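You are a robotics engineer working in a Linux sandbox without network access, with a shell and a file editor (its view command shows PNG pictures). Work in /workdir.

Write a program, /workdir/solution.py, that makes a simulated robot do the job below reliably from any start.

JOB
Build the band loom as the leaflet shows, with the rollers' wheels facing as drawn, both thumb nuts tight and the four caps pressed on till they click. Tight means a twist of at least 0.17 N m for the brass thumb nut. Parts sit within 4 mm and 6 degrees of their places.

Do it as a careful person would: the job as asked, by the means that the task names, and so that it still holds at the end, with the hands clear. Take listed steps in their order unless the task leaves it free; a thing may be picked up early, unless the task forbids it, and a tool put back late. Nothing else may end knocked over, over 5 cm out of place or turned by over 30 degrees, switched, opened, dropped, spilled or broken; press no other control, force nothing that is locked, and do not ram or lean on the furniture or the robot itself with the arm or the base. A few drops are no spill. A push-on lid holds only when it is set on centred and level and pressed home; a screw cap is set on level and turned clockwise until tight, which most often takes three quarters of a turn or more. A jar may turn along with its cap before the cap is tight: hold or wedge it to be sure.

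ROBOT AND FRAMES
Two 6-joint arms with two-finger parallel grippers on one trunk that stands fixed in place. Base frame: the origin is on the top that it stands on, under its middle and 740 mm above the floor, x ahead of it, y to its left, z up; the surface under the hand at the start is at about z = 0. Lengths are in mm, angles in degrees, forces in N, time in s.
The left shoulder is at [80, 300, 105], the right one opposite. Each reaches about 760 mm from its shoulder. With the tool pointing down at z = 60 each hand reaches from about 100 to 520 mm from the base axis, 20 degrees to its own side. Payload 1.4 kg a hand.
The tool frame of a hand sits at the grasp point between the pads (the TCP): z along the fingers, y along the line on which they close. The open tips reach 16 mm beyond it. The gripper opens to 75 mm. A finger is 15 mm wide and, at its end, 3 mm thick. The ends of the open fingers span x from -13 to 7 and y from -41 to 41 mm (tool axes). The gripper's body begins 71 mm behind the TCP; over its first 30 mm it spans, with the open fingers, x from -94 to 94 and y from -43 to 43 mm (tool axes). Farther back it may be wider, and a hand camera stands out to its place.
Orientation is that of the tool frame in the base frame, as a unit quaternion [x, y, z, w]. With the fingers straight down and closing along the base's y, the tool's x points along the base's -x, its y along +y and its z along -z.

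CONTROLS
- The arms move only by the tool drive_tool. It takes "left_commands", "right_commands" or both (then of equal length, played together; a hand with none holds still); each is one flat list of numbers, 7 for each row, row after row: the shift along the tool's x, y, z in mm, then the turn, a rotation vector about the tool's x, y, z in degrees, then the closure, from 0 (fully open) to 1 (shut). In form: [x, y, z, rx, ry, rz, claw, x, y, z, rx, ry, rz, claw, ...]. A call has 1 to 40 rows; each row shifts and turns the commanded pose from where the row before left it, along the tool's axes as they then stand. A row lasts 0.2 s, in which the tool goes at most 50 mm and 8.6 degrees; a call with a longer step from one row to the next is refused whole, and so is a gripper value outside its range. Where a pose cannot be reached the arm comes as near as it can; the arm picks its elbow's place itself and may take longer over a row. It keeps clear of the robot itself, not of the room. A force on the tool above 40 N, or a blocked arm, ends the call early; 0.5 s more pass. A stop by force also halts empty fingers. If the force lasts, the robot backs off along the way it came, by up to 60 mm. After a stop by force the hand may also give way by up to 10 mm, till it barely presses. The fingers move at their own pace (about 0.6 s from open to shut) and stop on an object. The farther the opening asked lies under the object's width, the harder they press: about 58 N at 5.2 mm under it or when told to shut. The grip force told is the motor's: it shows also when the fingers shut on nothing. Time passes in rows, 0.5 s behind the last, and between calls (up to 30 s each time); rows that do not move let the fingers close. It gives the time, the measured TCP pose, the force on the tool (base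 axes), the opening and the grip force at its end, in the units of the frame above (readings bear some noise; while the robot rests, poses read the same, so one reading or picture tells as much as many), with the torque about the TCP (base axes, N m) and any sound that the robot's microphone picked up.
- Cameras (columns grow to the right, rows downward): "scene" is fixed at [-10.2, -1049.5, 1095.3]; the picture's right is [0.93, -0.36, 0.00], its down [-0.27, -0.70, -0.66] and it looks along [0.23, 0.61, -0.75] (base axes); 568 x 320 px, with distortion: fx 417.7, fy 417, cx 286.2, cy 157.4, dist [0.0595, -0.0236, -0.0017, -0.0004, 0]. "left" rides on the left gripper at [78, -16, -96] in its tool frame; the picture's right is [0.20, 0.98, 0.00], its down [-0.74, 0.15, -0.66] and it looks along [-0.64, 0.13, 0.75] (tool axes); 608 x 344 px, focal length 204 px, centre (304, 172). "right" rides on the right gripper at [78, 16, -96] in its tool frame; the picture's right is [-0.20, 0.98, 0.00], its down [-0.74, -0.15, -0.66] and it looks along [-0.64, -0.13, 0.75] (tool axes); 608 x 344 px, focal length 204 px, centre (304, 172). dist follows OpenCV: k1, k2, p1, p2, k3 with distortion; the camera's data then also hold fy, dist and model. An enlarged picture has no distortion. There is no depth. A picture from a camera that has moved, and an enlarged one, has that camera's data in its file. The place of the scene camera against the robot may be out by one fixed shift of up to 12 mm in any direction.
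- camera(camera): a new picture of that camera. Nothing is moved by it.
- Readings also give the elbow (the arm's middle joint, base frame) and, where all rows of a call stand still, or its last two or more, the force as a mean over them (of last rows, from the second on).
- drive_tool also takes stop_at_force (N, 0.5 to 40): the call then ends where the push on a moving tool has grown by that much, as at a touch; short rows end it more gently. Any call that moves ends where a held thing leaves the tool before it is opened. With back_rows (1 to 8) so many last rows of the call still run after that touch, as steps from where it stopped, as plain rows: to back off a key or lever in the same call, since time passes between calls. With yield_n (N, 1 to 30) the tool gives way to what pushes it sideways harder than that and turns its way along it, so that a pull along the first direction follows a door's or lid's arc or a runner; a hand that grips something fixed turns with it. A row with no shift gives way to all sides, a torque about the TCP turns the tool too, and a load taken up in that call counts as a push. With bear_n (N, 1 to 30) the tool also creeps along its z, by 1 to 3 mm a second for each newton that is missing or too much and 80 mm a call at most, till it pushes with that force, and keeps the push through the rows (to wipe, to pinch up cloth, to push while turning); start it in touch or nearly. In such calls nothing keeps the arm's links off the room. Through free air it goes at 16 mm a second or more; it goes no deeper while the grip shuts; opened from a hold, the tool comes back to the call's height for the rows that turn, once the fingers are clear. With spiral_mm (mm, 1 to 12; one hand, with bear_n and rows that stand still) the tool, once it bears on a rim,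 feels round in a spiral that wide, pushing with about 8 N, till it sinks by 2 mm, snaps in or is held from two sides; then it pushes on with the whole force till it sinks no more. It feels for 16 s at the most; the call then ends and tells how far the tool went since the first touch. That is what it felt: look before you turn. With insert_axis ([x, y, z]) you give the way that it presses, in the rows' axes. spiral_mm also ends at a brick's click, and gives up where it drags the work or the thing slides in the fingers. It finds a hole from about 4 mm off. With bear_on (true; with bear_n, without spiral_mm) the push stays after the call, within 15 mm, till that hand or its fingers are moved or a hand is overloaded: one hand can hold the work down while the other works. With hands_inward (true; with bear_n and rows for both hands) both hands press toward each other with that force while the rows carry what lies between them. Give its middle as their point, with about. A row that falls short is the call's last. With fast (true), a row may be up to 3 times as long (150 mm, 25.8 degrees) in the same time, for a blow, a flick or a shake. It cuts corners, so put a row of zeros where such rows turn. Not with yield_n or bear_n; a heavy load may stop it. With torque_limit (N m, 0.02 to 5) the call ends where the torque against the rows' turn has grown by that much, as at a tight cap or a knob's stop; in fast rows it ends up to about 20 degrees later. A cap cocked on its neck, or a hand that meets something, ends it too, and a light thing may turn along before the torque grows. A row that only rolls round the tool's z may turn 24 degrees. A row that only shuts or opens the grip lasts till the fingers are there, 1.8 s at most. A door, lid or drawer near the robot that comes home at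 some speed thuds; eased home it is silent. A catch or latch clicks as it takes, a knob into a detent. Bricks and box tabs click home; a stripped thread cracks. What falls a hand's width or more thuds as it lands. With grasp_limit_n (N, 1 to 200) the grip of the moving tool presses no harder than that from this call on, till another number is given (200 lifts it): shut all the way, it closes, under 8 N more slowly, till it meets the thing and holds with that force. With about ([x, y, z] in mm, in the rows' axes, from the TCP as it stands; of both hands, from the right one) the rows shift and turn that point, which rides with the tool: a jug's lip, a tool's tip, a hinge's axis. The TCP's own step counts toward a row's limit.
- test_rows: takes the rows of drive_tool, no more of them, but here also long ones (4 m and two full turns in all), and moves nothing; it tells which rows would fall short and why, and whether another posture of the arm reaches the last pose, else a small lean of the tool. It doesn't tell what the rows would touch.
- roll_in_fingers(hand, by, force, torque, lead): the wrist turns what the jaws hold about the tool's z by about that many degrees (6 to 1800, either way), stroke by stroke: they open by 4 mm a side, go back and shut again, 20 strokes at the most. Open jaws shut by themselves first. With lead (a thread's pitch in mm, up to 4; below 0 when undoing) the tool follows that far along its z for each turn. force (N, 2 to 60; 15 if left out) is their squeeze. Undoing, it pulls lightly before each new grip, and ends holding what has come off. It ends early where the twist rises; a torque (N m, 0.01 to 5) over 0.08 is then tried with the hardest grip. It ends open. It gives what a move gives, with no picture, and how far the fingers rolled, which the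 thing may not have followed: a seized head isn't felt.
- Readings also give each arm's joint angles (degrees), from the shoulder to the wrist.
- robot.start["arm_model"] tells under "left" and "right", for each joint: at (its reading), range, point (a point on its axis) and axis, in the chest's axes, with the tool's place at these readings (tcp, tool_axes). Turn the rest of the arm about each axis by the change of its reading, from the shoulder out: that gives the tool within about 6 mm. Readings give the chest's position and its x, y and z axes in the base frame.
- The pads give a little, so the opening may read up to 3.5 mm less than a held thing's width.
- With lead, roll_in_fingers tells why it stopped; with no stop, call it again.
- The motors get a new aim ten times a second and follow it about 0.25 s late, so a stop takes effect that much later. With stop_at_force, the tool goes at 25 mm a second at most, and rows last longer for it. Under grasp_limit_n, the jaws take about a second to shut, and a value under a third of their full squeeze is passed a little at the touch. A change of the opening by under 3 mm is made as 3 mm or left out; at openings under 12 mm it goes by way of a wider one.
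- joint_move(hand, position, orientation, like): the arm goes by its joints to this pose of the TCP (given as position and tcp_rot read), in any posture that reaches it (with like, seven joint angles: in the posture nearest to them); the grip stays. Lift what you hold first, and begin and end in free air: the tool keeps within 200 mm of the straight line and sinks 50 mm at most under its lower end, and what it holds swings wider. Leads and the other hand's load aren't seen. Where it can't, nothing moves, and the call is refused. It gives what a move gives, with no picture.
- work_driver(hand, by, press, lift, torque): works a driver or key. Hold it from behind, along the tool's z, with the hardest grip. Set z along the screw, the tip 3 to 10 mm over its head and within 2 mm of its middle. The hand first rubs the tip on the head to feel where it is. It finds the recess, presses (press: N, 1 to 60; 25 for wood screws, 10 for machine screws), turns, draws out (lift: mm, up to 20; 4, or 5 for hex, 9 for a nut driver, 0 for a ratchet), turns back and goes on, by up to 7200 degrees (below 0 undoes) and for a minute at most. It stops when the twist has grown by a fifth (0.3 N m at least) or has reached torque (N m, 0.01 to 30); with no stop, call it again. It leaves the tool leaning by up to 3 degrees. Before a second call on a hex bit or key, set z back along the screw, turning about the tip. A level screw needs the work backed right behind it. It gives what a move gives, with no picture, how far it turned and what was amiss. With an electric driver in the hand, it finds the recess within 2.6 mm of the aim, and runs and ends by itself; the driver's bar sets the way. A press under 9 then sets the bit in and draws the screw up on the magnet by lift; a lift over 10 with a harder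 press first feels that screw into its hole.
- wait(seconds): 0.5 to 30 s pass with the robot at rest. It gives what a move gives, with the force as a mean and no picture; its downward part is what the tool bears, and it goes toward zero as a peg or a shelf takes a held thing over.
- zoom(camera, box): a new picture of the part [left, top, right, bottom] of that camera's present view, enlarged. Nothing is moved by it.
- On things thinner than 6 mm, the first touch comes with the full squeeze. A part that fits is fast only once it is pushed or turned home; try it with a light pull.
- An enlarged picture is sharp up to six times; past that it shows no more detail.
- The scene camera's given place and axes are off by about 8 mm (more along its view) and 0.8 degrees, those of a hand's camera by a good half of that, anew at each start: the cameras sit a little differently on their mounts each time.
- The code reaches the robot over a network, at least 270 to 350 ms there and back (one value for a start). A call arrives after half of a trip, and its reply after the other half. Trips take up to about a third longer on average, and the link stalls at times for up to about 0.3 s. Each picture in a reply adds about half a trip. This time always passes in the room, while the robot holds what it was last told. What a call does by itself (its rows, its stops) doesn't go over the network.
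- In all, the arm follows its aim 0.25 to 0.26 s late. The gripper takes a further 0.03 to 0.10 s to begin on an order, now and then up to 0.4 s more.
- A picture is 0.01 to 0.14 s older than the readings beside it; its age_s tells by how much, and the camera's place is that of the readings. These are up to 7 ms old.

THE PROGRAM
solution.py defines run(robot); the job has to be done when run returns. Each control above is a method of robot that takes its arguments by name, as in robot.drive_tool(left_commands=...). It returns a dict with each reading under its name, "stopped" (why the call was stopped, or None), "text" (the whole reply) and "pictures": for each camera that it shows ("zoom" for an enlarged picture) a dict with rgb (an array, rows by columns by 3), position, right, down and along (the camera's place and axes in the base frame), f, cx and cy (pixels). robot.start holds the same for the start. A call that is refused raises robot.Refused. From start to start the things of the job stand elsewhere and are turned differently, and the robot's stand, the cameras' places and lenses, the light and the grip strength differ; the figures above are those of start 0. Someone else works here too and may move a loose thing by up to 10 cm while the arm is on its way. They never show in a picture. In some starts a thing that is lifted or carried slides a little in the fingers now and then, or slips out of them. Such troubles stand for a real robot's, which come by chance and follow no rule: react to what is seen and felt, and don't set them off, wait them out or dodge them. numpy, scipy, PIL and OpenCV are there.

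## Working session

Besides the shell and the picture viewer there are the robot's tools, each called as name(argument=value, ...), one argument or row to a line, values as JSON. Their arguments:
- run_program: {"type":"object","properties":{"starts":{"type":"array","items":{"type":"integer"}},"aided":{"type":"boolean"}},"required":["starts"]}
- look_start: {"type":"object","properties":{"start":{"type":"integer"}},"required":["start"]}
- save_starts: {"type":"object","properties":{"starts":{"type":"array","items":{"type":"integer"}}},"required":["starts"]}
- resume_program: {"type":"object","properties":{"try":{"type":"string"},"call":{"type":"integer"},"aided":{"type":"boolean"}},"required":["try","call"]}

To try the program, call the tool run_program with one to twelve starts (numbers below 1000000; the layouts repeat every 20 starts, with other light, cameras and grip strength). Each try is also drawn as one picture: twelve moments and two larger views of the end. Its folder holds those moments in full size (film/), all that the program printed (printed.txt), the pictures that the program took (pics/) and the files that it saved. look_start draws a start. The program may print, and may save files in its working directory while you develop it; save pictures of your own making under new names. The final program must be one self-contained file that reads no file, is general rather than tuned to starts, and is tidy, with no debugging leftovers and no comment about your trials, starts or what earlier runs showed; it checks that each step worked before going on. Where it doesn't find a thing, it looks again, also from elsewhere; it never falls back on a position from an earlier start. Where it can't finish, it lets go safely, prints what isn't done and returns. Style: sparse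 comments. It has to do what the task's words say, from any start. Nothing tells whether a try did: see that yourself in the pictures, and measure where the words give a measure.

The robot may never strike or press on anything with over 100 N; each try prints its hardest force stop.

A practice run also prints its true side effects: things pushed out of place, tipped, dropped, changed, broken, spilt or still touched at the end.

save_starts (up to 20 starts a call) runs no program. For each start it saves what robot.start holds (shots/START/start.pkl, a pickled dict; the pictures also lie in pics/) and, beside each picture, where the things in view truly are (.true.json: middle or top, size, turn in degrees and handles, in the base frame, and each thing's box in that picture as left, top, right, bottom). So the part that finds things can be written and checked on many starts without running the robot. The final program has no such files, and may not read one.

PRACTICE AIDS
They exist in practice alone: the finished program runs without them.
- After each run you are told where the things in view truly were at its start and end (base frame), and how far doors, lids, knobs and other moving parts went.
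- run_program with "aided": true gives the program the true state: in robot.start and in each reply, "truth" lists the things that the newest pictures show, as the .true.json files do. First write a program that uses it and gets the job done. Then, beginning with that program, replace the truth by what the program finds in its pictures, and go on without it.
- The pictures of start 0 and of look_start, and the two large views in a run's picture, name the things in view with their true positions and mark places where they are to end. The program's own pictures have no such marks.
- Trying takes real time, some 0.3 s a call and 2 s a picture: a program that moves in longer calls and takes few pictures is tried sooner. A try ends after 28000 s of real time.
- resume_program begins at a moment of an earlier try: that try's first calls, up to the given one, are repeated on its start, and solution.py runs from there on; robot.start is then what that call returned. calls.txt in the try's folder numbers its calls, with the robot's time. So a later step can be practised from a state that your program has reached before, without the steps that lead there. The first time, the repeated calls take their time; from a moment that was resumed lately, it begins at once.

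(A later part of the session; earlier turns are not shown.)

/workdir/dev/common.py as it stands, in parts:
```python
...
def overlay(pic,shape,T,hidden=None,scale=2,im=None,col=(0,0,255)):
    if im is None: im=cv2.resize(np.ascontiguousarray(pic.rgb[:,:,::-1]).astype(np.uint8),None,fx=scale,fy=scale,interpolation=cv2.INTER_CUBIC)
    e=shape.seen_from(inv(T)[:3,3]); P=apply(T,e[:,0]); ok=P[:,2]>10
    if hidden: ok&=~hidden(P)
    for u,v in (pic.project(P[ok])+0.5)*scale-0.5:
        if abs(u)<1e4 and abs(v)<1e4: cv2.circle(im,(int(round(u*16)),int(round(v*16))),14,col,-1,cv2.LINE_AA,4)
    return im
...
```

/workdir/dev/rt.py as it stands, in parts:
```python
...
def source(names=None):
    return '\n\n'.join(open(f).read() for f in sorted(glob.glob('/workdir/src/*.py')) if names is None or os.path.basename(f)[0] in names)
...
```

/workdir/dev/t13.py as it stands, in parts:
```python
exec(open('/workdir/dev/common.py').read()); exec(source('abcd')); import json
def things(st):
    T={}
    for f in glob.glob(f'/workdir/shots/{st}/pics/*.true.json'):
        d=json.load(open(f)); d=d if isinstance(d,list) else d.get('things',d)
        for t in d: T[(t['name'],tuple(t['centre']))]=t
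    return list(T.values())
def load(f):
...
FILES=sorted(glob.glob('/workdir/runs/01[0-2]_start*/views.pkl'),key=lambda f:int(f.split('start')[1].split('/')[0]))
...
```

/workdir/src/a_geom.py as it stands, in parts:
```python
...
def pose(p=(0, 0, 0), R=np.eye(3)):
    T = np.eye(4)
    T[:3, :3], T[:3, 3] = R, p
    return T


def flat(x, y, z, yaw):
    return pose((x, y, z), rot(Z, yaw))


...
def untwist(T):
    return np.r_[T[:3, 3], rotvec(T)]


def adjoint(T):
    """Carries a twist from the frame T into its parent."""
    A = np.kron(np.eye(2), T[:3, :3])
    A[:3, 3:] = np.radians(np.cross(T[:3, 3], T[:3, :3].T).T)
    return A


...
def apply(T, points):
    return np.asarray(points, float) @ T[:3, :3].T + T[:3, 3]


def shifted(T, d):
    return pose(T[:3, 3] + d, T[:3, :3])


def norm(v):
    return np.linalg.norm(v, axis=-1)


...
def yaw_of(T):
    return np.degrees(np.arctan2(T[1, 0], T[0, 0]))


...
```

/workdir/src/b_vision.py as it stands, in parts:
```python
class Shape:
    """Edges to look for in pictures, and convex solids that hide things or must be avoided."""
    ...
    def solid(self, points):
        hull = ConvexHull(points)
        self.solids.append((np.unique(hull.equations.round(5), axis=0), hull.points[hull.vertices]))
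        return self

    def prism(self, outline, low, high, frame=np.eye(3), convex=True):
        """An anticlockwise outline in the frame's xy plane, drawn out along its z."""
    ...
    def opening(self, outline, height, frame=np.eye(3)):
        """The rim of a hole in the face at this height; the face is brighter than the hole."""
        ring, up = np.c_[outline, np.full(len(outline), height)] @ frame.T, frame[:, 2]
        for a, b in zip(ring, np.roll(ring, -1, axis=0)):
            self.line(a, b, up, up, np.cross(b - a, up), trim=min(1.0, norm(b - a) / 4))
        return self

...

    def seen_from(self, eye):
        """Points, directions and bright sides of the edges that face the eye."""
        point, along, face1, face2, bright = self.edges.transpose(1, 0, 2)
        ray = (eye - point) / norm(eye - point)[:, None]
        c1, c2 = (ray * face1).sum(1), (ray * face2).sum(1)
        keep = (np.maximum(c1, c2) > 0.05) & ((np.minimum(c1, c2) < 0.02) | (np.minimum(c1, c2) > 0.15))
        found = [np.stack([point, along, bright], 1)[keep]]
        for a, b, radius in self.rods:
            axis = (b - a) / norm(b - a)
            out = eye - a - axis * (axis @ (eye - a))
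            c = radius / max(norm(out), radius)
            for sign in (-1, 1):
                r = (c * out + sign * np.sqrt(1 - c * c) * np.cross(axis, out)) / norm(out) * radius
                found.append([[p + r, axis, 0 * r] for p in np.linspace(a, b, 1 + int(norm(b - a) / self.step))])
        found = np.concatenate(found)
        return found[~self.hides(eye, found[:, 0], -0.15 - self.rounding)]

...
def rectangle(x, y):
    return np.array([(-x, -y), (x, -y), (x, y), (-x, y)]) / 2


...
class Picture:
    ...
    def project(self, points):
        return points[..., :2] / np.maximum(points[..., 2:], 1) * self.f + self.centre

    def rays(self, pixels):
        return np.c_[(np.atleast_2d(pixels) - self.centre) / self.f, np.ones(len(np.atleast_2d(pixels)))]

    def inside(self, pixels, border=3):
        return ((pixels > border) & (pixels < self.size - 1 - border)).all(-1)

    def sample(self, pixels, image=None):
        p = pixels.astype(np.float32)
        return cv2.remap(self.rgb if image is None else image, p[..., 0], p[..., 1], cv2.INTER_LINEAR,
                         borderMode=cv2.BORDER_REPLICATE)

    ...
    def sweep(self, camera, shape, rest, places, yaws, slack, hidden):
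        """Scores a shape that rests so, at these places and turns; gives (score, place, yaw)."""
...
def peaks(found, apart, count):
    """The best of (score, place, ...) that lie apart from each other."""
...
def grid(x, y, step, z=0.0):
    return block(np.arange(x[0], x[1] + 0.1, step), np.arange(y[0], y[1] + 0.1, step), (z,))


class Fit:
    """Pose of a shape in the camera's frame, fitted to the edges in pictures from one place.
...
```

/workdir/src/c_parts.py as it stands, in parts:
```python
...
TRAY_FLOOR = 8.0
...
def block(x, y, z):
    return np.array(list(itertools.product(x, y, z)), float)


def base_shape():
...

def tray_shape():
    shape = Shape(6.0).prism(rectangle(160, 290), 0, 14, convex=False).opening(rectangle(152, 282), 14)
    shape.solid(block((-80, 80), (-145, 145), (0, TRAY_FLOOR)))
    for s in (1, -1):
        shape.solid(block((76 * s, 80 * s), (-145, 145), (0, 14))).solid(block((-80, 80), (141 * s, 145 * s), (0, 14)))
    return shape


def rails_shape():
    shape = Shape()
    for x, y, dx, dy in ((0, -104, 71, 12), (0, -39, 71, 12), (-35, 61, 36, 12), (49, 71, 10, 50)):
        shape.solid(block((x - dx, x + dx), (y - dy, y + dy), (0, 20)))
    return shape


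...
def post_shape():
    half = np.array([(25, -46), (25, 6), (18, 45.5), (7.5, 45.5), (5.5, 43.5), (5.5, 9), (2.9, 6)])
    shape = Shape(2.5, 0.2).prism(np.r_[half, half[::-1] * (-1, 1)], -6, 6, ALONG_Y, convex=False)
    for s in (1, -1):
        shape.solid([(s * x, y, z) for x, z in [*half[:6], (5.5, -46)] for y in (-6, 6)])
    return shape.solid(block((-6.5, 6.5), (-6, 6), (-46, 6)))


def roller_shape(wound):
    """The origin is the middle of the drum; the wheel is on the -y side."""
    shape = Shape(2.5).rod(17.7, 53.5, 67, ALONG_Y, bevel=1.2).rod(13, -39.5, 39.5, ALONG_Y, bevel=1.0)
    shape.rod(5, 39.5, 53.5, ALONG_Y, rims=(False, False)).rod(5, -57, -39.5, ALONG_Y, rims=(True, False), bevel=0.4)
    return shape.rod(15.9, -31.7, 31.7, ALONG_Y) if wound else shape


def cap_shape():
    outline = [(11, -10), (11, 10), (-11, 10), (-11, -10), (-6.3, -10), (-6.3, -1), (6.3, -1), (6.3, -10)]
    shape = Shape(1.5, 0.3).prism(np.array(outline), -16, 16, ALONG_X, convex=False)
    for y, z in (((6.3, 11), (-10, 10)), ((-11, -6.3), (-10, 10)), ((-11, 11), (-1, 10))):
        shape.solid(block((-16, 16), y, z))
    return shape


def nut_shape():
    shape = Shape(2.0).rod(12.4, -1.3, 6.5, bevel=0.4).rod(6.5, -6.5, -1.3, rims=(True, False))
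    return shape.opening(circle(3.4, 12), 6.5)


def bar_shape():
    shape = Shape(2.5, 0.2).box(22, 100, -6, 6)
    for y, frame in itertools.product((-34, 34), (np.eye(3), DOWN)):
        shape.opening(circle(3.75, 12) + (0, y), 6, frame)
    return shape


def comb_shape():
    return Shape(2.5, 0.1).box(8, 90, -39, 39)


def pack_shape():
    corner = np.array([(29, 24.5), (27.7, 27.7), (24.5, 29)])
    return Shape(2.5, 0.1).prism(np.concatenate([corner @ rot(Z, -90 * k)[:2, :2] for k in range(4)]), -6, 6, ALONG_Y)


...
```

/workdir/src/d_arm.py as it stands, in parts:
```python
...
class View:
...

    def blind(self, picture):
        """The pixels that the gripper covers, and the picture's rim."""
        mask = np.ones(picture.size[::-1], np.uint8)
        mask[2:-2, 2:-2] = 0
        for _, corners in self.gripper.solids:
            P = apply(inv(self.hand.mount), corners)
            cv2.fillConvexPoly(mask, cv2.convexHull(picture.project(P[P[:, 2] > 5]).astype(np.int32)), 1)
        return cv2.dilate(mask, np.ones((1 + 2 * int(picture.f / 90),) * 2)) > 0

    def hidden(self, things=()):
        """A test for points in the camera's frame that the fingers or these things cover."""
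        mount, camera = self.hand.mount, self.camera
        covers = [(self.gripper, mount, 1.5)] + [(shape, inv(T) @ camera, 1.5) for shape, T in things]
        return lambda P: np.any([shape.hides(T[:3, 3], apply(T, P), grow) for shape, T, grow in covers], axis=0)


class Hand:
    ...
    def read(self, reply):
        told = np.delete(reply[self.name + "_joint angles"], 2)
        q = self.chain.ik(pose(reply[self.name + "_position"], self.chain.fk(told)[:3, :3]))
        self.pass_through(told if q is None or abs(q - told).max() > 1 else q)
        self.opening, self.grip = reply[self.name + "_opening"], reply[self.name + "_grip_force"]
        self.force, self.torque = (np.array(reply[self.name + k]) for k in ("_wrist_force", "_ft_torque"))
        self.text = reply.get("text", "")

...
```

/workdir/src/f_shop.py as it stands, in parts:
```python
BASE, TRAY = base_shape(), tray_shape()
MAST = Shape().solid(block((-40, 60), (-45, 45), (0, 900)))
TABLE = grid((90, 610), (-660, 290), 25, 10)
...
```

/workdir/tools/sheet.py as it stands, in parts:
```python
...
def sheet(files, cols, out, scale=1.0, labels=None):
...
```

View /workdir/start0/pics/000_scene.png

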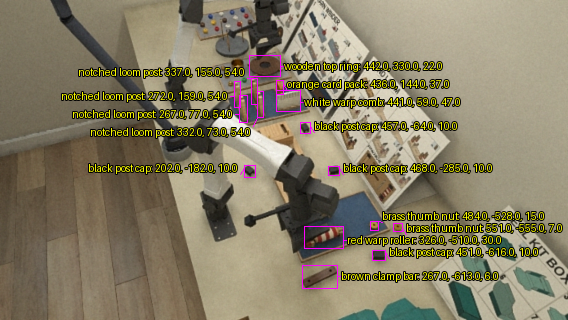

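```bash
cd /workdir && ls view runs runs/012_start* | head -90; nproc; free -g; python -c "
exec(open('dev/t13.py').read().split('if __name__')[0])
for t in things(0): print({k:v for k,v in t.items() if k not in ('box',)})
"
```

```text
runs:
002_start1
003_start7
004_start7
005_start2
005_start7
006_start1
007_start2
008_start11
008_start7
009_start13
009_start4
010_start0
010_start8
011_start1
011_start10
011_start2
011_start3
011_start4
011_start5
011_start6
011_start7
011_start9
012_start11
012_start12
012_start13
012_start14
012_start15
012_start16
012_start17
012_start18
012_start19

runs/012_start11:
calls.txt
film
film.png
leaflet.png
log.pkl
log.txt
pics
printed.txt
solution.py
views.pkl

runs/012_start12:
calls.txt
film
film.png
log.pkl
pics
printed.txt
solution.py

runs/012_start13:
calls.txt
film
film.png
leaflet.png
log.pkl
log.txt
pics
printed.txt
solution.py
views.pkl

runs/012_start14:
calls.txt
film
film.png
leaflet.png
log.pkl
log.txt
pics
printed.txt
solution.py
views.pkl

runs/012_start15:
calls.txt
film
film.png
leaflet.png
log.pkl
log.txt
pics
printed.txt
solution.py
views.pkl

2
               total        used        free      shared  buff/cache   available
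Mem:               3           0           3           0           0           3
Swap:              0           0           0
{'name': 'notched loom post', 'centre': [272.0, 159.0, 54.0], 'size': [50.0, 12.0, 92.0], 'yaw': -94.0, 'tilt': 0, 'foot_top_z': [8.0, 100.0]}
{'name': 'notched loom post', 'centre': [337.0, 155.0, 54.0], 'size': [50.0, 12.0, 92.0], 'yaw': -94.0, 'tilt': 0, 'foot_top_z': [8.0, 100.0]}
{'name': 'notched loom post', 'centre': [267.0, 77.0, 54.0], 'size': [50.0, 12.0, 92.0], 'yaw': -94.0, 'tilt': 0, 'foot_top_z': [8.0, 100.0]}
{'name': 'notched loom post', 'centre': [332.0, 73.0, 54.0], 'size': [50.0, 12.0, 92.0], 'yaw': -94.0, 'tilt': 0, 'foot_top_z': [8.0, 100.0]}
{'name': 'green cloth roller', 'centre': [326.0, -438.0, 30.0], 'size': [36.0, 124.0, 36.0], 'yaw': -90.0, 'tilt': 8, 'foot_top_z': [10.0, 50.0]}
{'name': 'red warp roller', 'centre': [326.0, -510.0, 30.0], 'size': [36.0, 124.0, 36.0], 'yaw': -90.0, 'tilt': 8, 'foot_top_z': [10.0, 50.0]}
{'name': 'white warp comb', 'centre': [441.0, 59.0, 47.0], 'size': [8.0, 90.0, 78.0], 'yaw': -94.0, 'tilt': 0, 'foot_top_z': [8.0, 86.0]}
{'name': 'orange card pack', 'centre': [436.0, 144.0, 37.0], 'size': [58.0, 12.0, 58.0], 'yaw': -94.0, 'tilt': 0, 'foot_top_z': [8.0, 66.0]}
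{'name': 'brown clamp bar', 'centre': [267.0, -613.0, 6.0], 'size': [22.0, 100.0, 12.0], 'yaw': 95.0, 'tilt': 0, 'foot_top_z': [0.0, 12.0]}
{'name': 'black post cap', 'centre': [457.0, -64.0, 10.0], 'size': [32.0, 22.0, 20.0], 'yaw': 93.0, 'tilt': 0, 'foot_top_z': [0.0, 20.0]}
{'name': 'black post cap', 'centre': [202.0, -182.0, 10.0], 'size': [32.0, 22.0, 20.0], 'yaw': -66.0, 'tilt': 0, 'foot_top_z': [0.0, 20.0]}
{'name': 'black post cap', 'centre': [468.0, -285.0, 10.0], 'size': [32.0, 22.0, 20.0], 'yaw': 172.0, 'tilt': 0, 'foot_top_z': [0.0, 20.0]}
{'name': 'black post cap', 'centre': [451.0, -616.0, 10.0], 'size': [32.0, 22.0, 20.0], 'yaw': -23.0, 'tilt': 0, 'foot_top_z': [0.0, 20.0]}
{'name': 'brass thumb nut', 'centre': [484.0, -528.0, 15.0], 'size': [25.0, 25.0, 13.0], 'yaw': 149.0, 'tilt': 0, 'foot_top_z': [8.0, 21.0]}
{'name': 'brass thumb nut', 'centre': [551.0, -555.0, 7.0], 'size': [25.0, 25.0, 13.0], 'yaw': -97.0, 'tilt': 0, 'foot_top_z': [0.0, 13.0]}
{'name': 'wooden top ring', 'centre': [442.0, 330.0, 22.0], 'size': [132.0, 132.0, 8.0], 'yaw': -90.0, 'tilt': 0, 'foot_top_z': [18.0, 26.0]}
```

```bash
cd /workdir && cat tools/sheet.py && cat > dev/t14.py <<'EOF'
exec(open('/workdir/dev/t13.py').read().split('if __name__')[0])
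d=load(FILES[int(sys.argv[1])]); print(d['st'],len(d['views']))
ims=[np.ascontiguousarray(v.pictures[0].rgb[:,:,::-1]).astype('u1') for v in d['views']]
while len(ims)%3: ims.append(0*ims[0])
im=np.vstack([np.hstack(ims[k:k+3]) for k in range(0,len(ims),3)])
cv2.imwrite('view/s.png',cv2.resize(im,None,fx=.75,fy=.75,interpolation=cv2.INTER_AREA))
EOF
python dev/t14.py 0
```

```text
import sys, cv2, numpy as np
def sheet(files, cols, out, scale=1.0, labels=None):
    ims=[cv2.imread(f) if isinstance(f,str) else f for f in files]
    ims=[cv2.resize(i,None,fx=scale,fy=scale,interpolation=cv2.INTER_CUBIC if scale>1 else cv2.INTER_AREA) if scale!=1 else i for i in ims]
    h=max(i.shape[0] for i in ims); w=max(i.shape[1] for i in ims)
    rows=(len(ims)+cols-1)//cols
    S=np.zeros((rows*h,cols*w,3),np.uint8)
    for k,i in enumerate(ims):
        S[k//cols*h:k//cols*h+i.shape[0],k%cols*w:k%cols*w+i.shape[1]]=i
        t=labels[k] if labels else (files[k].split('/')[-1] if isinstance(files[k],str) else str(k))
        cv2.putText(S,t,(k%cols*w+3,k//cols*h+14),0,0.45,(0,255,255),1)
    cv2.imwrite(out,S)
if __name__=='__main__':
    sheet(sys.argv[4:],int(sys.argv[2]),sys.argv[1],float(sys.argv[3]))
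0 20
```

View /workdir/view/s.png

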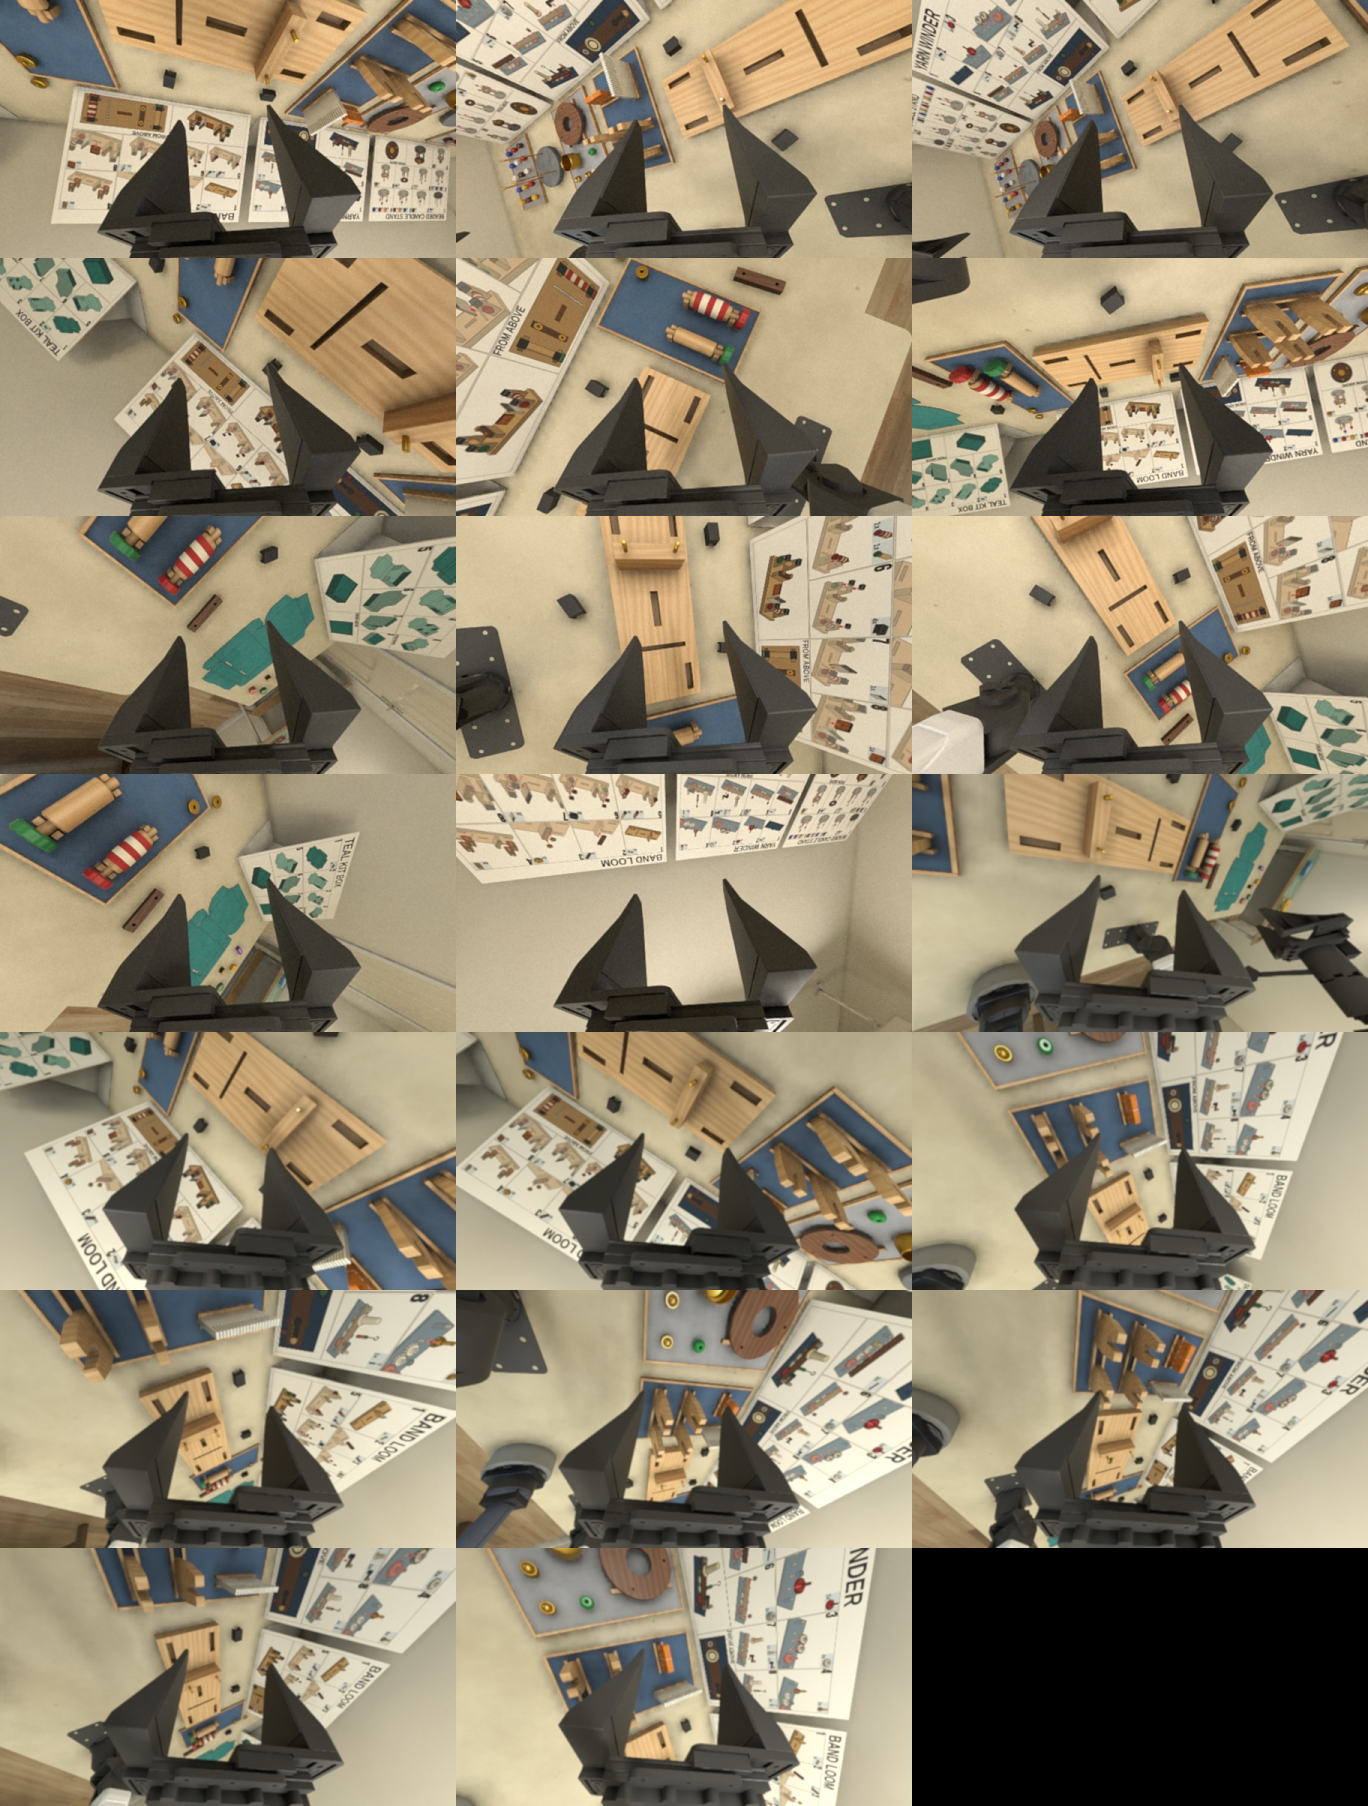

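```bash
cd /workdir && cat > dev/t15.py <<'EOF'
exec(open('/workdir/dev/t13.py').read().split('if __name__')[0])
def samp(v,P):
    P=apply(inv(v.camera),P); p=v.pictures[0]; u=p.project(P); ok=p.inside(u)&(P[:,2]>30)&~v.hidden()(P)
    return p.sample(u[ok][None])[0] if ok.any() else np.zeros((0,3))
for f in FILES:
    d=load(f)
    top=apply(d['base'],np.r_[grid((-100,-90),(-25,25),10,24),grid((-40,60),(20,55),10,24),grid((90,160),(-25,25),10,24)])
    for h in ('right','left'):
        o=[]
        for v in d['views']:
            if v.hand.name==h:
                c=samp(v,top)
                if len(c)>25: o.append('%d/%d'%(np.median(c[:,1]),np.percentile(v.pictures[0].rgb[:,:,1],85)))
        print(d['st'],h,' '.join(o))
import json
for st in range(20):
    print(st,[(t['name'][:14],[int(x) for x in t['centre'][:2]],int(t['yaw'])) for t in things(st) if any(k in t['name'] for k in('leaflet','rack','board','tray','card st'))])
EOF
python dev/t15.py | cut -c1-200; python - <<'EOF'
exec(open('/workdir/dev/t13.py').read().split('if __name__')[0])
S=set()
for f in FILES:
    for t in load(f)['truth']: S.add(t['name'])
print(S)
EOF
```

```text
0 right 166/195 185/195 175/188 146/174 177/191 186/203 170/203 185/206
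0 left 162/178 160/190 153/190 175/203 187/207 170/212 184/204 174/195
1 right 136/168 181/186 129/177 141/177 169/183 166/191
1 left 173/177 155/180 149/175 156/163 164/201 163/184 156/186
4 right 150/177 172/187 147/177 168/184 159/189 163/180
4 left 167/181 154/185 148/177 169/188 148/176 137/178 171/195 158/180
5 right 145/189 195/217 164/203 164/216 180/189 178/201 167/202
5 left 158/177 191/201 168/177 149/173 166/196 161/187 172/223 182/201
7 right 165/187 190/187 147/190 190/197 183/183 182/194 180/169 181/187
7 left 140/145 129/139 149/151 135/147 135/151 129/152 143/155 146/164
8 right 150/178 162/185 164/188 166/206 163/208 163/201 179/211 168/219
8 left 174/191 171/180 166/182 140/203 169/179
9 right 145/170 165/171 131/172 153/180 164/170 180/200 142/181
9 left 164/172 148/160 162/171 140/173 151/175 160/179 152/180 160/171 146/186
10 right 188/191 158/192 164/202 169/180 187/215 180/198 185/219
10 left 157/162 156/187 149/185 154/186 153/172
11 right 147/206 171/198 135/190 152/190 174/197 172/202 177/180
11 left 146/163 149/165 132/166 150/168 133/165 146/178 144/163
13 right 171/207 184/206 187/193 158/193 196/205 189/198
13 left 172/188 181/186 135/190 179/185 169/210 179/203
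14 right 153/196 165/181 163/170 125/169 170/174 162/159
14 left 153/171 189/196 182/189 149/189 163/185 185/196 168/209 167/215 132/208
15 right 177/196 173/182 166/193 137/188 190/207 177/212 182/211
15 left 149/172 160/187 153/174 146/174 155/180 161/203
16 right 160/193 190/198 190/205 153/201 136/188 184/197 214/227 169/174 178/204
16 left 205/211 193/217 200/210 209/220 184/224 207/239 199/235 193/238
17 right 150/176 182/187 167/209 171/201 189/207 205/213 192/224 188/190
17 left 167/181 158/175 155/179 165/196 170/187 164/185 184/202
19 right 160/201 212/222 159/186 162/206 161/182 185/199 173/203 197/228
19 left 181/181 165/189 182/203 167/193 172/177
0 []
1 []
2 []
3 []
4 [('grey parts boa', [382, 380], -90)]
5 [('blue parts rac', [364, 293], -87)]
6 []
7 []
8 [('loom leaflet', [545, -323], -91)]
9 [('blue parts rac', [365, 221], -92), ('blue parts boa', [373, -371], -89)]
10 []
11 [('blue parts boa', [382, -375], -90)]
12 [('blue parts rac', [343, 229], -91)]
13 [('blue parts boa', [382, -375], -90)]
14 [('blue parts boa', [382, -325], -90)]
15 [('loom leaflet', [541, -230], -90)]
16 []
17 [('grey parts boa', [382, 330], -90)]
18 [('blue parts boa', [382, -325], -90)]
19 []
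{'orange card pack', 'grey parts board', 'brass thumb nut', 'black post cap', 'white warp comb', 'red warp roller', 'blue parts rack', 'loom leaflet', 'notched loom post', 'brown clamp bar', 'green round bead', 'blue parts board', 'wooden top ring', 'green cloth roller'}
```

```bash
cd /workdir && python - <<'EOF'
import re
p='src/c_parts.py'; s=open(p).read()
s=s.replace('''def tray_shape():
    shape = Shape(6.0).prism(rectangle(160, 290), 0, 14, convex=False).opening(rectangle(152, 282), 14)
    shape.solid(block((-80, 80), (-145, 145), (0, TRAY_FLOOR)))
    for s in (1, -1):
        shape.solid(block((76 * s, 80 * s), (-145, 145), (0, 14))).solid(block((-80, 80), (141 * s, 145 * s), (0, 14)))
    return shape
''','''def tray_shape(width):
    x, y = width / 2, 145
    shape = Shape(6.0).prism(rectangle(2 * x, 2 * y), 0, 14, convex=False).opening(rectangle(2 * x - 8, 2 * y - 8), 14)
    shape.solid(block((4 - x, x - 4), (4 - y, y - 4), (0, TRAY_FLOOR)))
    for s in (1, -1):
        shape.solid(block((s * x - 4 * s, s * x), (-y, y), (0, 14))).solid(block((-x, x), (s * y - 4 * s, s * y), (0, 14)))
    return shape
''')
open(p,'w').write(s)
p='src/d_arm.py'; s=open(p).read()
a=s.index('    def blind(self'); b=s.index('    def hidden(self')
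s=s[:a]+'''    def outline(self, picture, solids, T):
        """The pixels that these solids cover, at the pose T in the camera's frame."""
        mask = np.zeros(picture.size[::-1], np.uint8)
        for _, corners in solids:
            P = apply(T, corners)
            if (P[:, 2] > 5).sum() > 2:
                pixels = np.clip(picture.project(P[P[:, 2] > 5]), -1e4, 1e4)
                cv2.fillConvexPoly(mask, cv2.convexHull(np.rint(pixels * 8).astype(np.int32)), 1, shift=3)
        return mask

    def blind(self, picture):
        """The pixels that the gripper covers, and the picture's rim."""
        mask = self.outline(picture, self.gripper.solids, inv(self.hand.mount))
        mask[:2] = mask[-2:] = mask[:, :2] = mask[:, -2:] = 1
        return cv2.dilate(mask, np.ones((1 + 2 * int(picture.f / 90),) * 2)) > 0

    def toned(self, picture, tone):
        """The pixels whose redness, blueness and brightness lie within these bounds."""
        rgb = cv2.GaussianBlur(picture.rgb, (0, 0), 0.7) / self.hand.white + 0.02
        values = np.log(np.dstack([rgb[..., ::2] / rgb[..., 1:2], rgb.max(2)]))
        return cv2.inRange(values, *np.transpose(tone).astype(float)) > 0

'''+s[b:]
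open(p,'w').write(s)
p='src/f_shop.py'; s=open(p).read()
s=s.replace("BASE, TRAY = base_shape(), tray_shape()\n","")
open(p,'w').write(s)
EOF
cat > src/e_find.py <<'EOF'
class Kind:
    """A sort of thing: its shape, its colour, which of its solids bear that, and how it may rest."""

    def __init__(self, name, shape, tone, rests=(), painted=slice(None), twins=(), plain=1.0):
        self.name, self.shape, self.tone, self.plain = name, shape, tone, plain
        self.painted, self.twins = shape.solids[painted], [np.eye(4)] + [pose(R=R) for R in twins]
        self.mark = np.concatenate([corners for _, corners in self.painted]).mean(0)
        self.rests = [pose(-Z * (shape.corners() @ R[2]).min(), R) for R in (np.eye(3), *rests)]


HALF_TURNS = [rot(axis, 180) for axis in (Z, X, Y)]
ROUND = {name: [rot(axis, a) for a in range(15, 360, 15)] for name, axis in (("y", Y), ("z", Z))}
BLUE, WOOD = ((-0.55, -0.08), (0.03, 0.5), (-1.6, 0.2)), ((0.09, 0.34), (-0.62, -0.19), (-1.1, 0.6))
BASE = base_shape()
RACK = Kind("rack", tray_shape(170), BLUE, painted=slice(1))
BOARD = Kind("board", tray_shape(160), BLUE, painted=slice(1))
BAR = Kind("bar", bar_shape(), ((0.11, 0.38), (-0.33, 0.0), (-1.5, -0.25)), [rot(Y, 90)], twins=HALF_TURNS)
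NUT = Kind("nut", nut_shape(), ((0.06, 0.4), (-2.5, -0.62), (-1.3, 0.7)), [rot(X, 180)], twins=ROUND["z"])
POST = Kind("post", post_shape(), WOOD, [rot(X, 90)], twins=HALF_TURNS[:1], plain=0.0)
GREEN = Kind("green roller", roller_shape(False), ((-1.5, -0.28), (-1.1, -0.2), (-2, 0.5)), (), slice(1), ROUND["y"])
RED = Kind("red roller", roller_shape(True), ((0.55, 2.5), (-0.45, 0.3), (-1.5, 0.7)), (), slice(1), ROUND["y"], 0.5)
CAP = Kind("cap", cap_shape(), ((-0.2, 0.2), (-0.4, 0.2), (-5, -0.65)),
           [rot(X, 90), rot(X, 180), rot(Y, 90)], twins=HALF_TURNS[:1])
COMB = Kind("comb", comb_shape(), ((-0.1, 0.11), (-0.22, 0.08), (-0.6, 1)), [rot(Y, 90)], twins=HALF_TURNS[:1], plain=0.0)
PACK = Kind("card pack", pack_shape(), ((0.3, 0.8), (-1.4, -0.42), (-1, 0.7)), [rot(X, 90)], twins=HALF_TURNS[:1])


def colour_match(view, kind, T, covers=()):
    """How well the kind's colour fills its outline at T (camera frame) and stops there; and the share in sight."""
    picture = view.pictures[0]
    toned, free = view.toned(picture, kind.tone), ~view.blind(picture)
    for shape, place in covers:
        there = inv(view.camera) @ place
        if norm(there[:3, 3]) < norm(T[:3, 3]):
            free &= view.outline(picture, shape.solids, there) == 0
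    inside = view.outline(picture, kind.painted, T)
    size = int(np.clip(2.0 * picture.f / max(T[2, 3], 50), 1, 8))
    core = cv2.erode(inside, np.ones((size + 1,) * 2)) > 0
    ring = cv2.dilate(inside, np.ones((6 * size + 1,) * 2)) > cv2.dilate(inside, np.ones((2 * size + 1,) * 2))
    if (core & free).sum() < 12 or not (ring & free).any():
        return 0.0, 0.0
    whole = cv2.contourArea(cv2.convexHull(picture.project(apply(T, np.concatenate([c for _, c in kind.painted]))).astype("f")))
    return toned[core & free].mean() - kind.plain * toned[ring & free].mean(), min(1, (free & (inside > 0)).sum() / whole)


def resting_spread(T, shift, turn, lift=2.0, tip=1.0):
    """How far off the pose of a thing that lies on something level may be."""
    return adjoint(pose(R=T[:3, :3].T)) @ np.diag([shift, shift, lift, tip, tip, turn])


def spots(view, kind, height):
    """Places at this height where the picture shows a patch of the kind's colour and about its size."""
    picture, camera = view.pictures[-1], view.camera
    mask = (view.toned(picture, kind.tone) & ~view.blind(picture)).astype(np.uint8)
    mask = cv2.morphologyEx(cv2.morphologyEx(mask, cv2.MORPH_CLOSE, np.ones((3, 3))), cv2.MORPH_OPEN, np.ones((2, 2)))
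    _, _, stats, middles = cv2.connectedComponentsWithStats(mask)
    sizes = np.sort(np.ptp(np.concatenate([corners for _, corners in kind.painted]), axis=0))
    for area, ray in zip(stats[1:, 4], picture.rays(middles[1:]) @ camera[:3, :3].T if len(stats) > 1 else ()):
        if ray[2] < -0.4 * norm(ray):
            depth = (height - camera[2, 3]) / ray[2]
            area *= (depth / picture.f) ** 2 / norm(ray)
            if 0.35 * sizes[0] * sizes[2] < area < 2.6 * sizes[1] * sizes[2] and depth * norm(ray) < 520:
                yield camera[:3, 3] + depth * ray


def match(view, kind, rest, place, reach, covers=(), yaws=np.arange(0, 360, 10)):
    """The best fit of a thing that rests so, with its mark near this place: (score, pose)."""
    picture, camera, best = view.pictures[-1], view.camera, (0.0, None)
    centred = shifted(rest, -apply(rest, kind.mark) * (1, 1, 0))
    slack = 2 if reach < 30 else 3
    step = slack * norm(place - camera[:3, 3]) / picture.f
    places = grid(place[0] + np.array([-reach, reach]), place[1] + np.array([-reach, reach]), step, place[2])
    for _, spot, yaw in peaks(picture.sweep(camera, kind.shape, centred, places, yaws, slack, view.blind(picture)), 2 * step, 2):
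        T = flat(*spot, yaw) @ centred
        fit = Fit(view.pictures, kind.shape, inv(camera) @ T, resting_spread(T, step, 0.5 * (yaws[1] - yaws[0])), view.hidden(covers))
        colour, share = colour_match(view, kind, fit.pose, covers)
        best = max(best, (fit.score * colour * min(1, share / 0.7), camera @ fit.pose), key=lambda v: v[0])
    return best
EOF
cat > dev/fload.py <<'EOF'
exec(open('/workdir/dev/t13.py').read().split('if __name__')[0].replace("source('abcd')","source('abcde')"))
import time
def samp(v,P):
    P=apply(inv(v.camera),P); p=v.pictures[-1]; u=p.project(P); ok=p.inside(u)&(P[:,2]>30)&~v.hidden()(P)
    return p.sample(u[ok][None])[0] if ok.any() else np.zeros((0,3))
def load2(f):
    d=load(f)
    top=apply(d['base'],np.r_[grid((-100,-90),(-25,25),10,24),grid((-40,60),(20,55),10,24),grid((90,160),(-25,25),10,24)])
    for h in('left','right'):
        V=[v for v in d['views'] if v.hand.name==h]
        c=np.concatenate([samp(v,top) for v in V]); w=np.median(c/c[:,1:2],0)/(1.15,1,.75)*np.median([np.percentile(v.pictures[0].rgb[:,:,1],85) for v in V])*.95
        for v in V: v.hand.white=w.astype('f')
    return d
EOF
cat > dev/t16.py <<'EOF'
exec(open('/workdir/dev/fload.py').read())
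K={'post cap':CAP,'thumb nut':NUT,'clamp bar':BAR,'green cloth':GREEN,'red warp':RED,'card pack':PACK}
for f in FILES[int(sys.argv[1]):int(sys.argv[2])]:
    d=load2(f); print('== start',d['st'])
    for name,kind in K.items():
        t0=time.time(); tr=[np.array(t['centre']) for t in d['truth'] if name in t['name']]; found=[]; n=0
        floor={GREEN:13.5,RED:13.5,PACK:8}.get(kind,2)
        for v in d['views']:
            for p in spots(v,kind,floor+apply(kind.rests[0],kind.mark)[2]):
                if not(60<p[0]<680 and -720<p[1]<450): continue
                n+=1; s,T=match(v,kind,kind.rests[0],p*(1,1,0)+Z*floor,7,yaws=np.arange(0,360 if kind in(GREEN,RED) else 180,90 if kind is NUT else 12))
                if s>.15: found.append((s,T[:3,3]))
        out=[]
        for s,p in peaks(found,22,8):
            ss=sorted([a for a,b in found if norm(b-p)<15])[::-1]
            e=min([norm(p[:2]-c[:2]) for c in tr]+[999])
            out.append('%s%.2f(%d)'%('' if e<28 else '!(%d,%d)'%tuple(p[:2]),s,len(ss)))
        print(' ',name,len(tr),n,'%.0fs'%(time.time()-t0),' '.join(out))
EOF
python dev/t16.py 0 3
```

```text
== start 0
  post cap 4 133 18s 0.88(6) 0.85(13) 0.78(7) !(485,-604)0.72(3) !(118,-382)0.44(1) !(180,-497)0.34(1) !(280,63)0.33(3) !(397,-493)0.33(1)
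  thumb nut 2 14 3s !(525,-523)0.68(5) !(583,-540)0.63(2) !(354,361)0.32(1) !(282,340)0.17(1)
  clamp bar 1 79 12s !(303,-604)0.84(3) !(332,-598)0.41(1) !(286,151)0.38(2) !(356,-95)0.35(1) !(352,156)0.32(1) !(349,96)0.24(2) !(633,54)0.23(2) !(602,48)0.22(1)
  green cloth 1 11 4s !(363,-429)0.91(6) !(398,232)0.24(2)
  red warp 1 19 5s !(361,-501)0.82(5) !(425,-496)0.42(1) !(402,-498)0.39(5) 0.37(4) 0.30(3) !(426,-543)0.16(1)
  card pack 1 8 2s 0.65(6)
== start 1
  post cap 4 128 16s 0.96(7) 0.87(4) 0.86(14) 0.85(13) !(86,213)0.39(1) !(345,-66)0.29(1) !(294,-201)0.27(1) !(581,38)0.26(1)
  thumb nut 2 19 4s 0.79(9) 0.75(4) !(271,377)0.32(1) !(265,328)0.19(1)
  clamp bar 1 88 13s 0.89(4) !(351,-56)0.39(1) !(307,118)0.27(2) !(335,-90)0.27(1) !(254,-540)0.26(1) !(241,154)0.23(1) !(311,151)0.22(3) !(251,198)0.21(2)
  green cloth 1 8 3s 0.77(4) !(269,-458)0.16(1) !(389,316)0.15(1)
  red warp 1 20 5s 0.70(5) !(399,-454)0.50(2) 0.45(5) !(375,-457)0.35(3) !(280,-469)0.26(1) !(255,-461)0.22(1) !(377,-431)0.18(2)
  card pack 1 6 2s 0.76(6)
== start 4
  post cap 2 130 16s 0.89(9) !(194,-206)0.88(4) 0.88(11) !(145,-187)0.87(3) !(92,217)0.48(1) !(267,179)0.41(1) !(282,-268)0.41(2) !(291,-210)0.40(1)
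  thumb nut 2 21 4s 0.90(6) 0.65(6) !(284,376)0.46(2) !(285,322)0.32(2) !(340,399)0.17(1)
  clamp bar 1 87 13s 0.86(7) !(329,186)0.31(2) !(423,-394)0.29(1) !(326,120)0.28(1) !(353,168)0.25(1) !(430,327)0.21(1) !(600,313)0.21(1) !(337,-77)0.20(2)
  green cloth 1 9 3s 0.88(6) !(333,256)0.16(1)
  red warp 1 20 6s 0.71(4) !(294,-460)0.38(3) !(366,-464)0.29(3) !(270,-470)0.27(1) !(414,-443)0.24(2) !(390,-459)0.23(1)
  card pack 1 6 2s 0.78(4) !(444,232)0.22(1) 0.19(1)
```

```bash
cd /workdir && cat >> src/e_find.py <<'EOF'


def colour_votes(views, tone, points):
    """For each point, how many views show it with this colour, and how many show it at all."""
    yes, all_ = np.zeros(len(points)), np.zeros(len(points))
    for view in views:
        picture, P = view.pictures[-1], apply(inv(view.camera), points)
        u, v = np.clip(np.rint(picture.project(P)), 0, picture.size - 1).astype(int).T
        seen = ~view.blind(picture)[v, u] & (P[:, 2] > 30) & (view.camera[2, 3] - points[:, 2] > 0.4 * norm(P))
        yes += seen & view.toned(picture, tone)[v, u]
        all_ += seen
    return yes, all_


def find_trays(views):
    """The poses, up to a half turn, of the two largest blue rectangles of a tray's size."""
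    xs, ys = np.arange(0, 750, 4.0), np.arange(-800, 650, 4.0)
    cells = block(xs, ys, (TRAY_FLOOR,))
    yes, all_ = colour_votes(views, BLUE, cells)
    blue = (np.minimum(3 * yes, all_) / (all_ + 0.2) - 0.15 * (all_ > 0)).reshape(len(xs), -1).astype("f")
    patch, found = grid((-180, 180), (-180, 180), 4), []
    for yaw in range(0, 180, 2):
        edge = (abs(patch @ rot(Z, yaw))[:, :2] - (78.5, 141)).max(1)
        kernel = np.where(edge < 0, 1 + 2 * (edge > -12), -3 * (edge < 16)).reshape(91, 91) / (edge < 0).sum()
        score = cv2.filter2D(blue, -1, kernel, borderType=cv2.BORDER_CONSTANT)
        top = np.flatnonzero((score == cv2.dilate(score, np.ones((31, 31)))) & (score > 0.3))
        found += [(score.flat[k], cells[k] * (1, 1, 0), yaw) for k in top]
    log("trays", [(round(float(s), 2), p[:2], y) for s, p, y in peaks(found, 150, 3)])
    return [flat(*place, yaw) for _, place, yaw in peaks(found, 150, 2)]


def fit_in_views(views, shape, T, shift, turn):
    """Corrects the place of a large thing that stands on the table: (score, pose)."""
    steps, weights = [], []
    for view in views:
        fit = Fit(view.pictures, shape, inv(view.camera) @ T, resting_spread(T, shift, turn, 2, 0.5), view.hidden())
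        if fit.count > 80 and norm(fit.pose[:3, 3]) < 450:
            steps.append((*untwist(inv(T) @ view.camera @ fit.pose)[[0, 1, 5]], fit.score))
            weights.append(fit.count * fit.score ** 6)
    if not sum(weights):
        return 0.0, T
    x, y, yaw, score = np.average(steps, 0, weights)
    return score, T @ flat(x, y, 0, yaw)
EOF
python - <<'EOF'
p='/workdir/src/b_vision.py'; s=open(p).read()
s=s.replace('''    def seen_from(self, eye):''','''    def add(self, shape, T):
        edges = shape.edges @ T[:3, :3].T
        edges[:, 0] += T[:3, 3]
        self.edges = np.concatenate([self.edges, edges])
        self.rods += [(apply(T, a), apply(T, b), radius) for a, b, radius in shape.rods]
        for _, corners in shape.solids:
            self.solid(apply(T, corners))
        return self

    def seen_from(self, eye):''')
open(p,'w').write(s)
EOF
cat > dev/t17.py <<'EOF'
exec(open('/workdir/dev/fload.py').read())
def log(*a): print(*a)
L=[(POST,(x,y,54)) for x,y in RACK_POSTS]+[(PACK,(-35,61,37)),(COMB,(49,71,47))]
full=Shape(6).add(RACK.shape,np.eye(4)).add(rails_shape(),np.eye(4))
for k,p in L: full.add(k.shape,pose(p))
full.edges=full.edges[::2]
ims=[]
for f in FILES[int(sys.argv[1]):int(sys.argv[2])]:
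    d=load2(f); print('== start',d['st']); t0=time.time()
    tr=sorted(find_trays(d['views']),key=lambda T:T[1,3])
    V=[v for v in d['views'] if norm(v.camera[:2,3]-tr[1][:2,3])<400]
    for turn in (0,180):
        s,T=fit_in_views(V,full,tr[1]@flat(0,0,0,turn),6,2); print('  rack',round(s,2),T[:2,3],round(yaw_of(T),1))
    s,T=fit_in_views(V,full,T,3,1); print('  rack',round(s,2),T[:2,3],round(yaw_of(T),1))
    for k,p in L:
        o=[]
        for v in V:
            P=T@pose(p); cov=[(kk.shape,T@pose(pp)) for kk,pp in L if pp!=p]+[(rails_shape(),T)]
            if norm((inv(v.camera)@P)[:3,3])>330: continue
            fit=Fit(v.pictures,k.shape,inv(v.camera)@P,resting_spread(P,3,1.5),v.hidden(cov))
            if fit.count>40: o.append((fit.score,*untwist(inv(P)@v.camera@fit.pose)[[0,1,2,5]]))
        print('    ',k.name,len(o),np.median(o,0) if o else '')
    s,B=fit_in_views([v for v in d['views'] if norm(v.camera[:2,3]-tr[0][:2,3])<400],BOARD.shape,tr[0],6,2); print('  board',round(s,2),B[:2,3],round(yaw_of(B),1),'%.0fs'%(time.time()-t0))
    v=max(V,key=lambda v:Fit(v.pictures,full,inv(v.camera)@T,np.eye(6)*.5,v.hidden()).count); ims.append(overlay(v.pictures[0],full,inv(v.camera)@T,v.hidden(),scale=1.25))
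sheet(ims,2,'view/s.png')
EOF
python dev/t17.py 0 4
```

```text
== start 0
trays [(0.98, array([ 416., -468.]), 90), (0.95, array([392., 124.]), 88), (0.46, array([652., 100.]), 0)]
  rack 0.56 [390.53 122.88] 87.5
  rack 0.75 [391.13 122.32] -92.3
  rack 0.75 [391.17 122.34] -92.3
     post 4 [ 0.89 -0.16 -0.62 -0.47 -0.32]
     post 4 [ 0.81 -0.95 -1.82  0.21 -0.3 ]
     post 6 [ 0.84 -0.19 -0.89 -0.25 -0.  ]
     post 4 [ 0.79 -0.86 -1.59  0.11 -0.12]
     card pack 0 
     comb 2 [ 0.89 -0.85 -1.89 -0.11 -0.15]
  board 0.9 [ 412.89 -464.66] 90.9 4s
== start 1
trays [(0.99, array([ 388., -424.]), 92), (0.97, array([352., 160.]), 84), (0.42, array([692., 148.]), 0)]
  rack 0.61 [352.44 159.52] 83.5
  rack 0.86 [352.67 158.95] -96.5
  rack 0.86 [352.56 159.03] -96.5
     post 6 [ 0.92  0.54  0.2  -0.38 -0.1 ]
     post 3 [ 0.94  0.29  1.34 -0.45  0.01]
     post 7 [ 0.89  0.71  0.19 -0.23 -0.12]
     post 2 [ 0.84 -0.03  0.78  0.29 -0.21]
     card pack 3 [ 1.   -1.12  0.52  0.7   0.02]
     comb 7 [ 0.9  -0.47 -0.5  -0.23  0.06]
  board 0.95 [ 388.48 -422.68] 91.1 5s
== start 4
trays [(0.96, array([368., 172.]), 88), (0.9, array([ 380., -428.]), 88), (0.45, array([636., 136.]), 0)]
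  rack 0.67 [368.04 172.71] 86.9
  rack 0.83 [367.51 172.28] -93.0
  rack 0.83 [367.54 172.32] -93.0
     post 3 [ 0.9  -0.06 -0.31 -0.07 -0.36]
     post 3 [ 0.81  1.1  -1.26 -0.    0.24]
     post 5 [ 0.89  0.57 -0.65 -0.09 -0.  ]
     post 1 [ 0.87  1.01 -0.39 -0.12 -0.31]
     card pack 1 [ 0.98  0.31 -2.07  0.33 -0.04]
     comb 3 [ 0.91  0.01 -1.41 -0.36 -0.06]
  board 0.87 [ 380.4  -427.71] 89.0 4s
== start 5
trays [(1.0, array([ 344., -324.]), 74), (0.89, array([360., 292.]), 92), (0.64, array([632., 312.]), 178)]
  rack 0.68 [357.35 290.43] 92.4
  rack 0.83 [358.06 290.43] -87.6
  rack 0.83 [358.09 290.43] -87.6
     post 4 [ 0.86 -0.43  0.55  0.19 -0.32]
     post 3 [ 0.8  -0.87  1.19 -0.05  0.09]
     post 5 [ 0.78 -0.53  0.44  0.45  0.17]
     post 4 [ 0.74 -1.06  1.05  0.24 -0.19]
     card pack 0 
     comb 3 [ 0.93 -1.93  0.    0.58 -0.3 ]
  board 0.97 [ 344.61 -324.07] 73.5 4s
```

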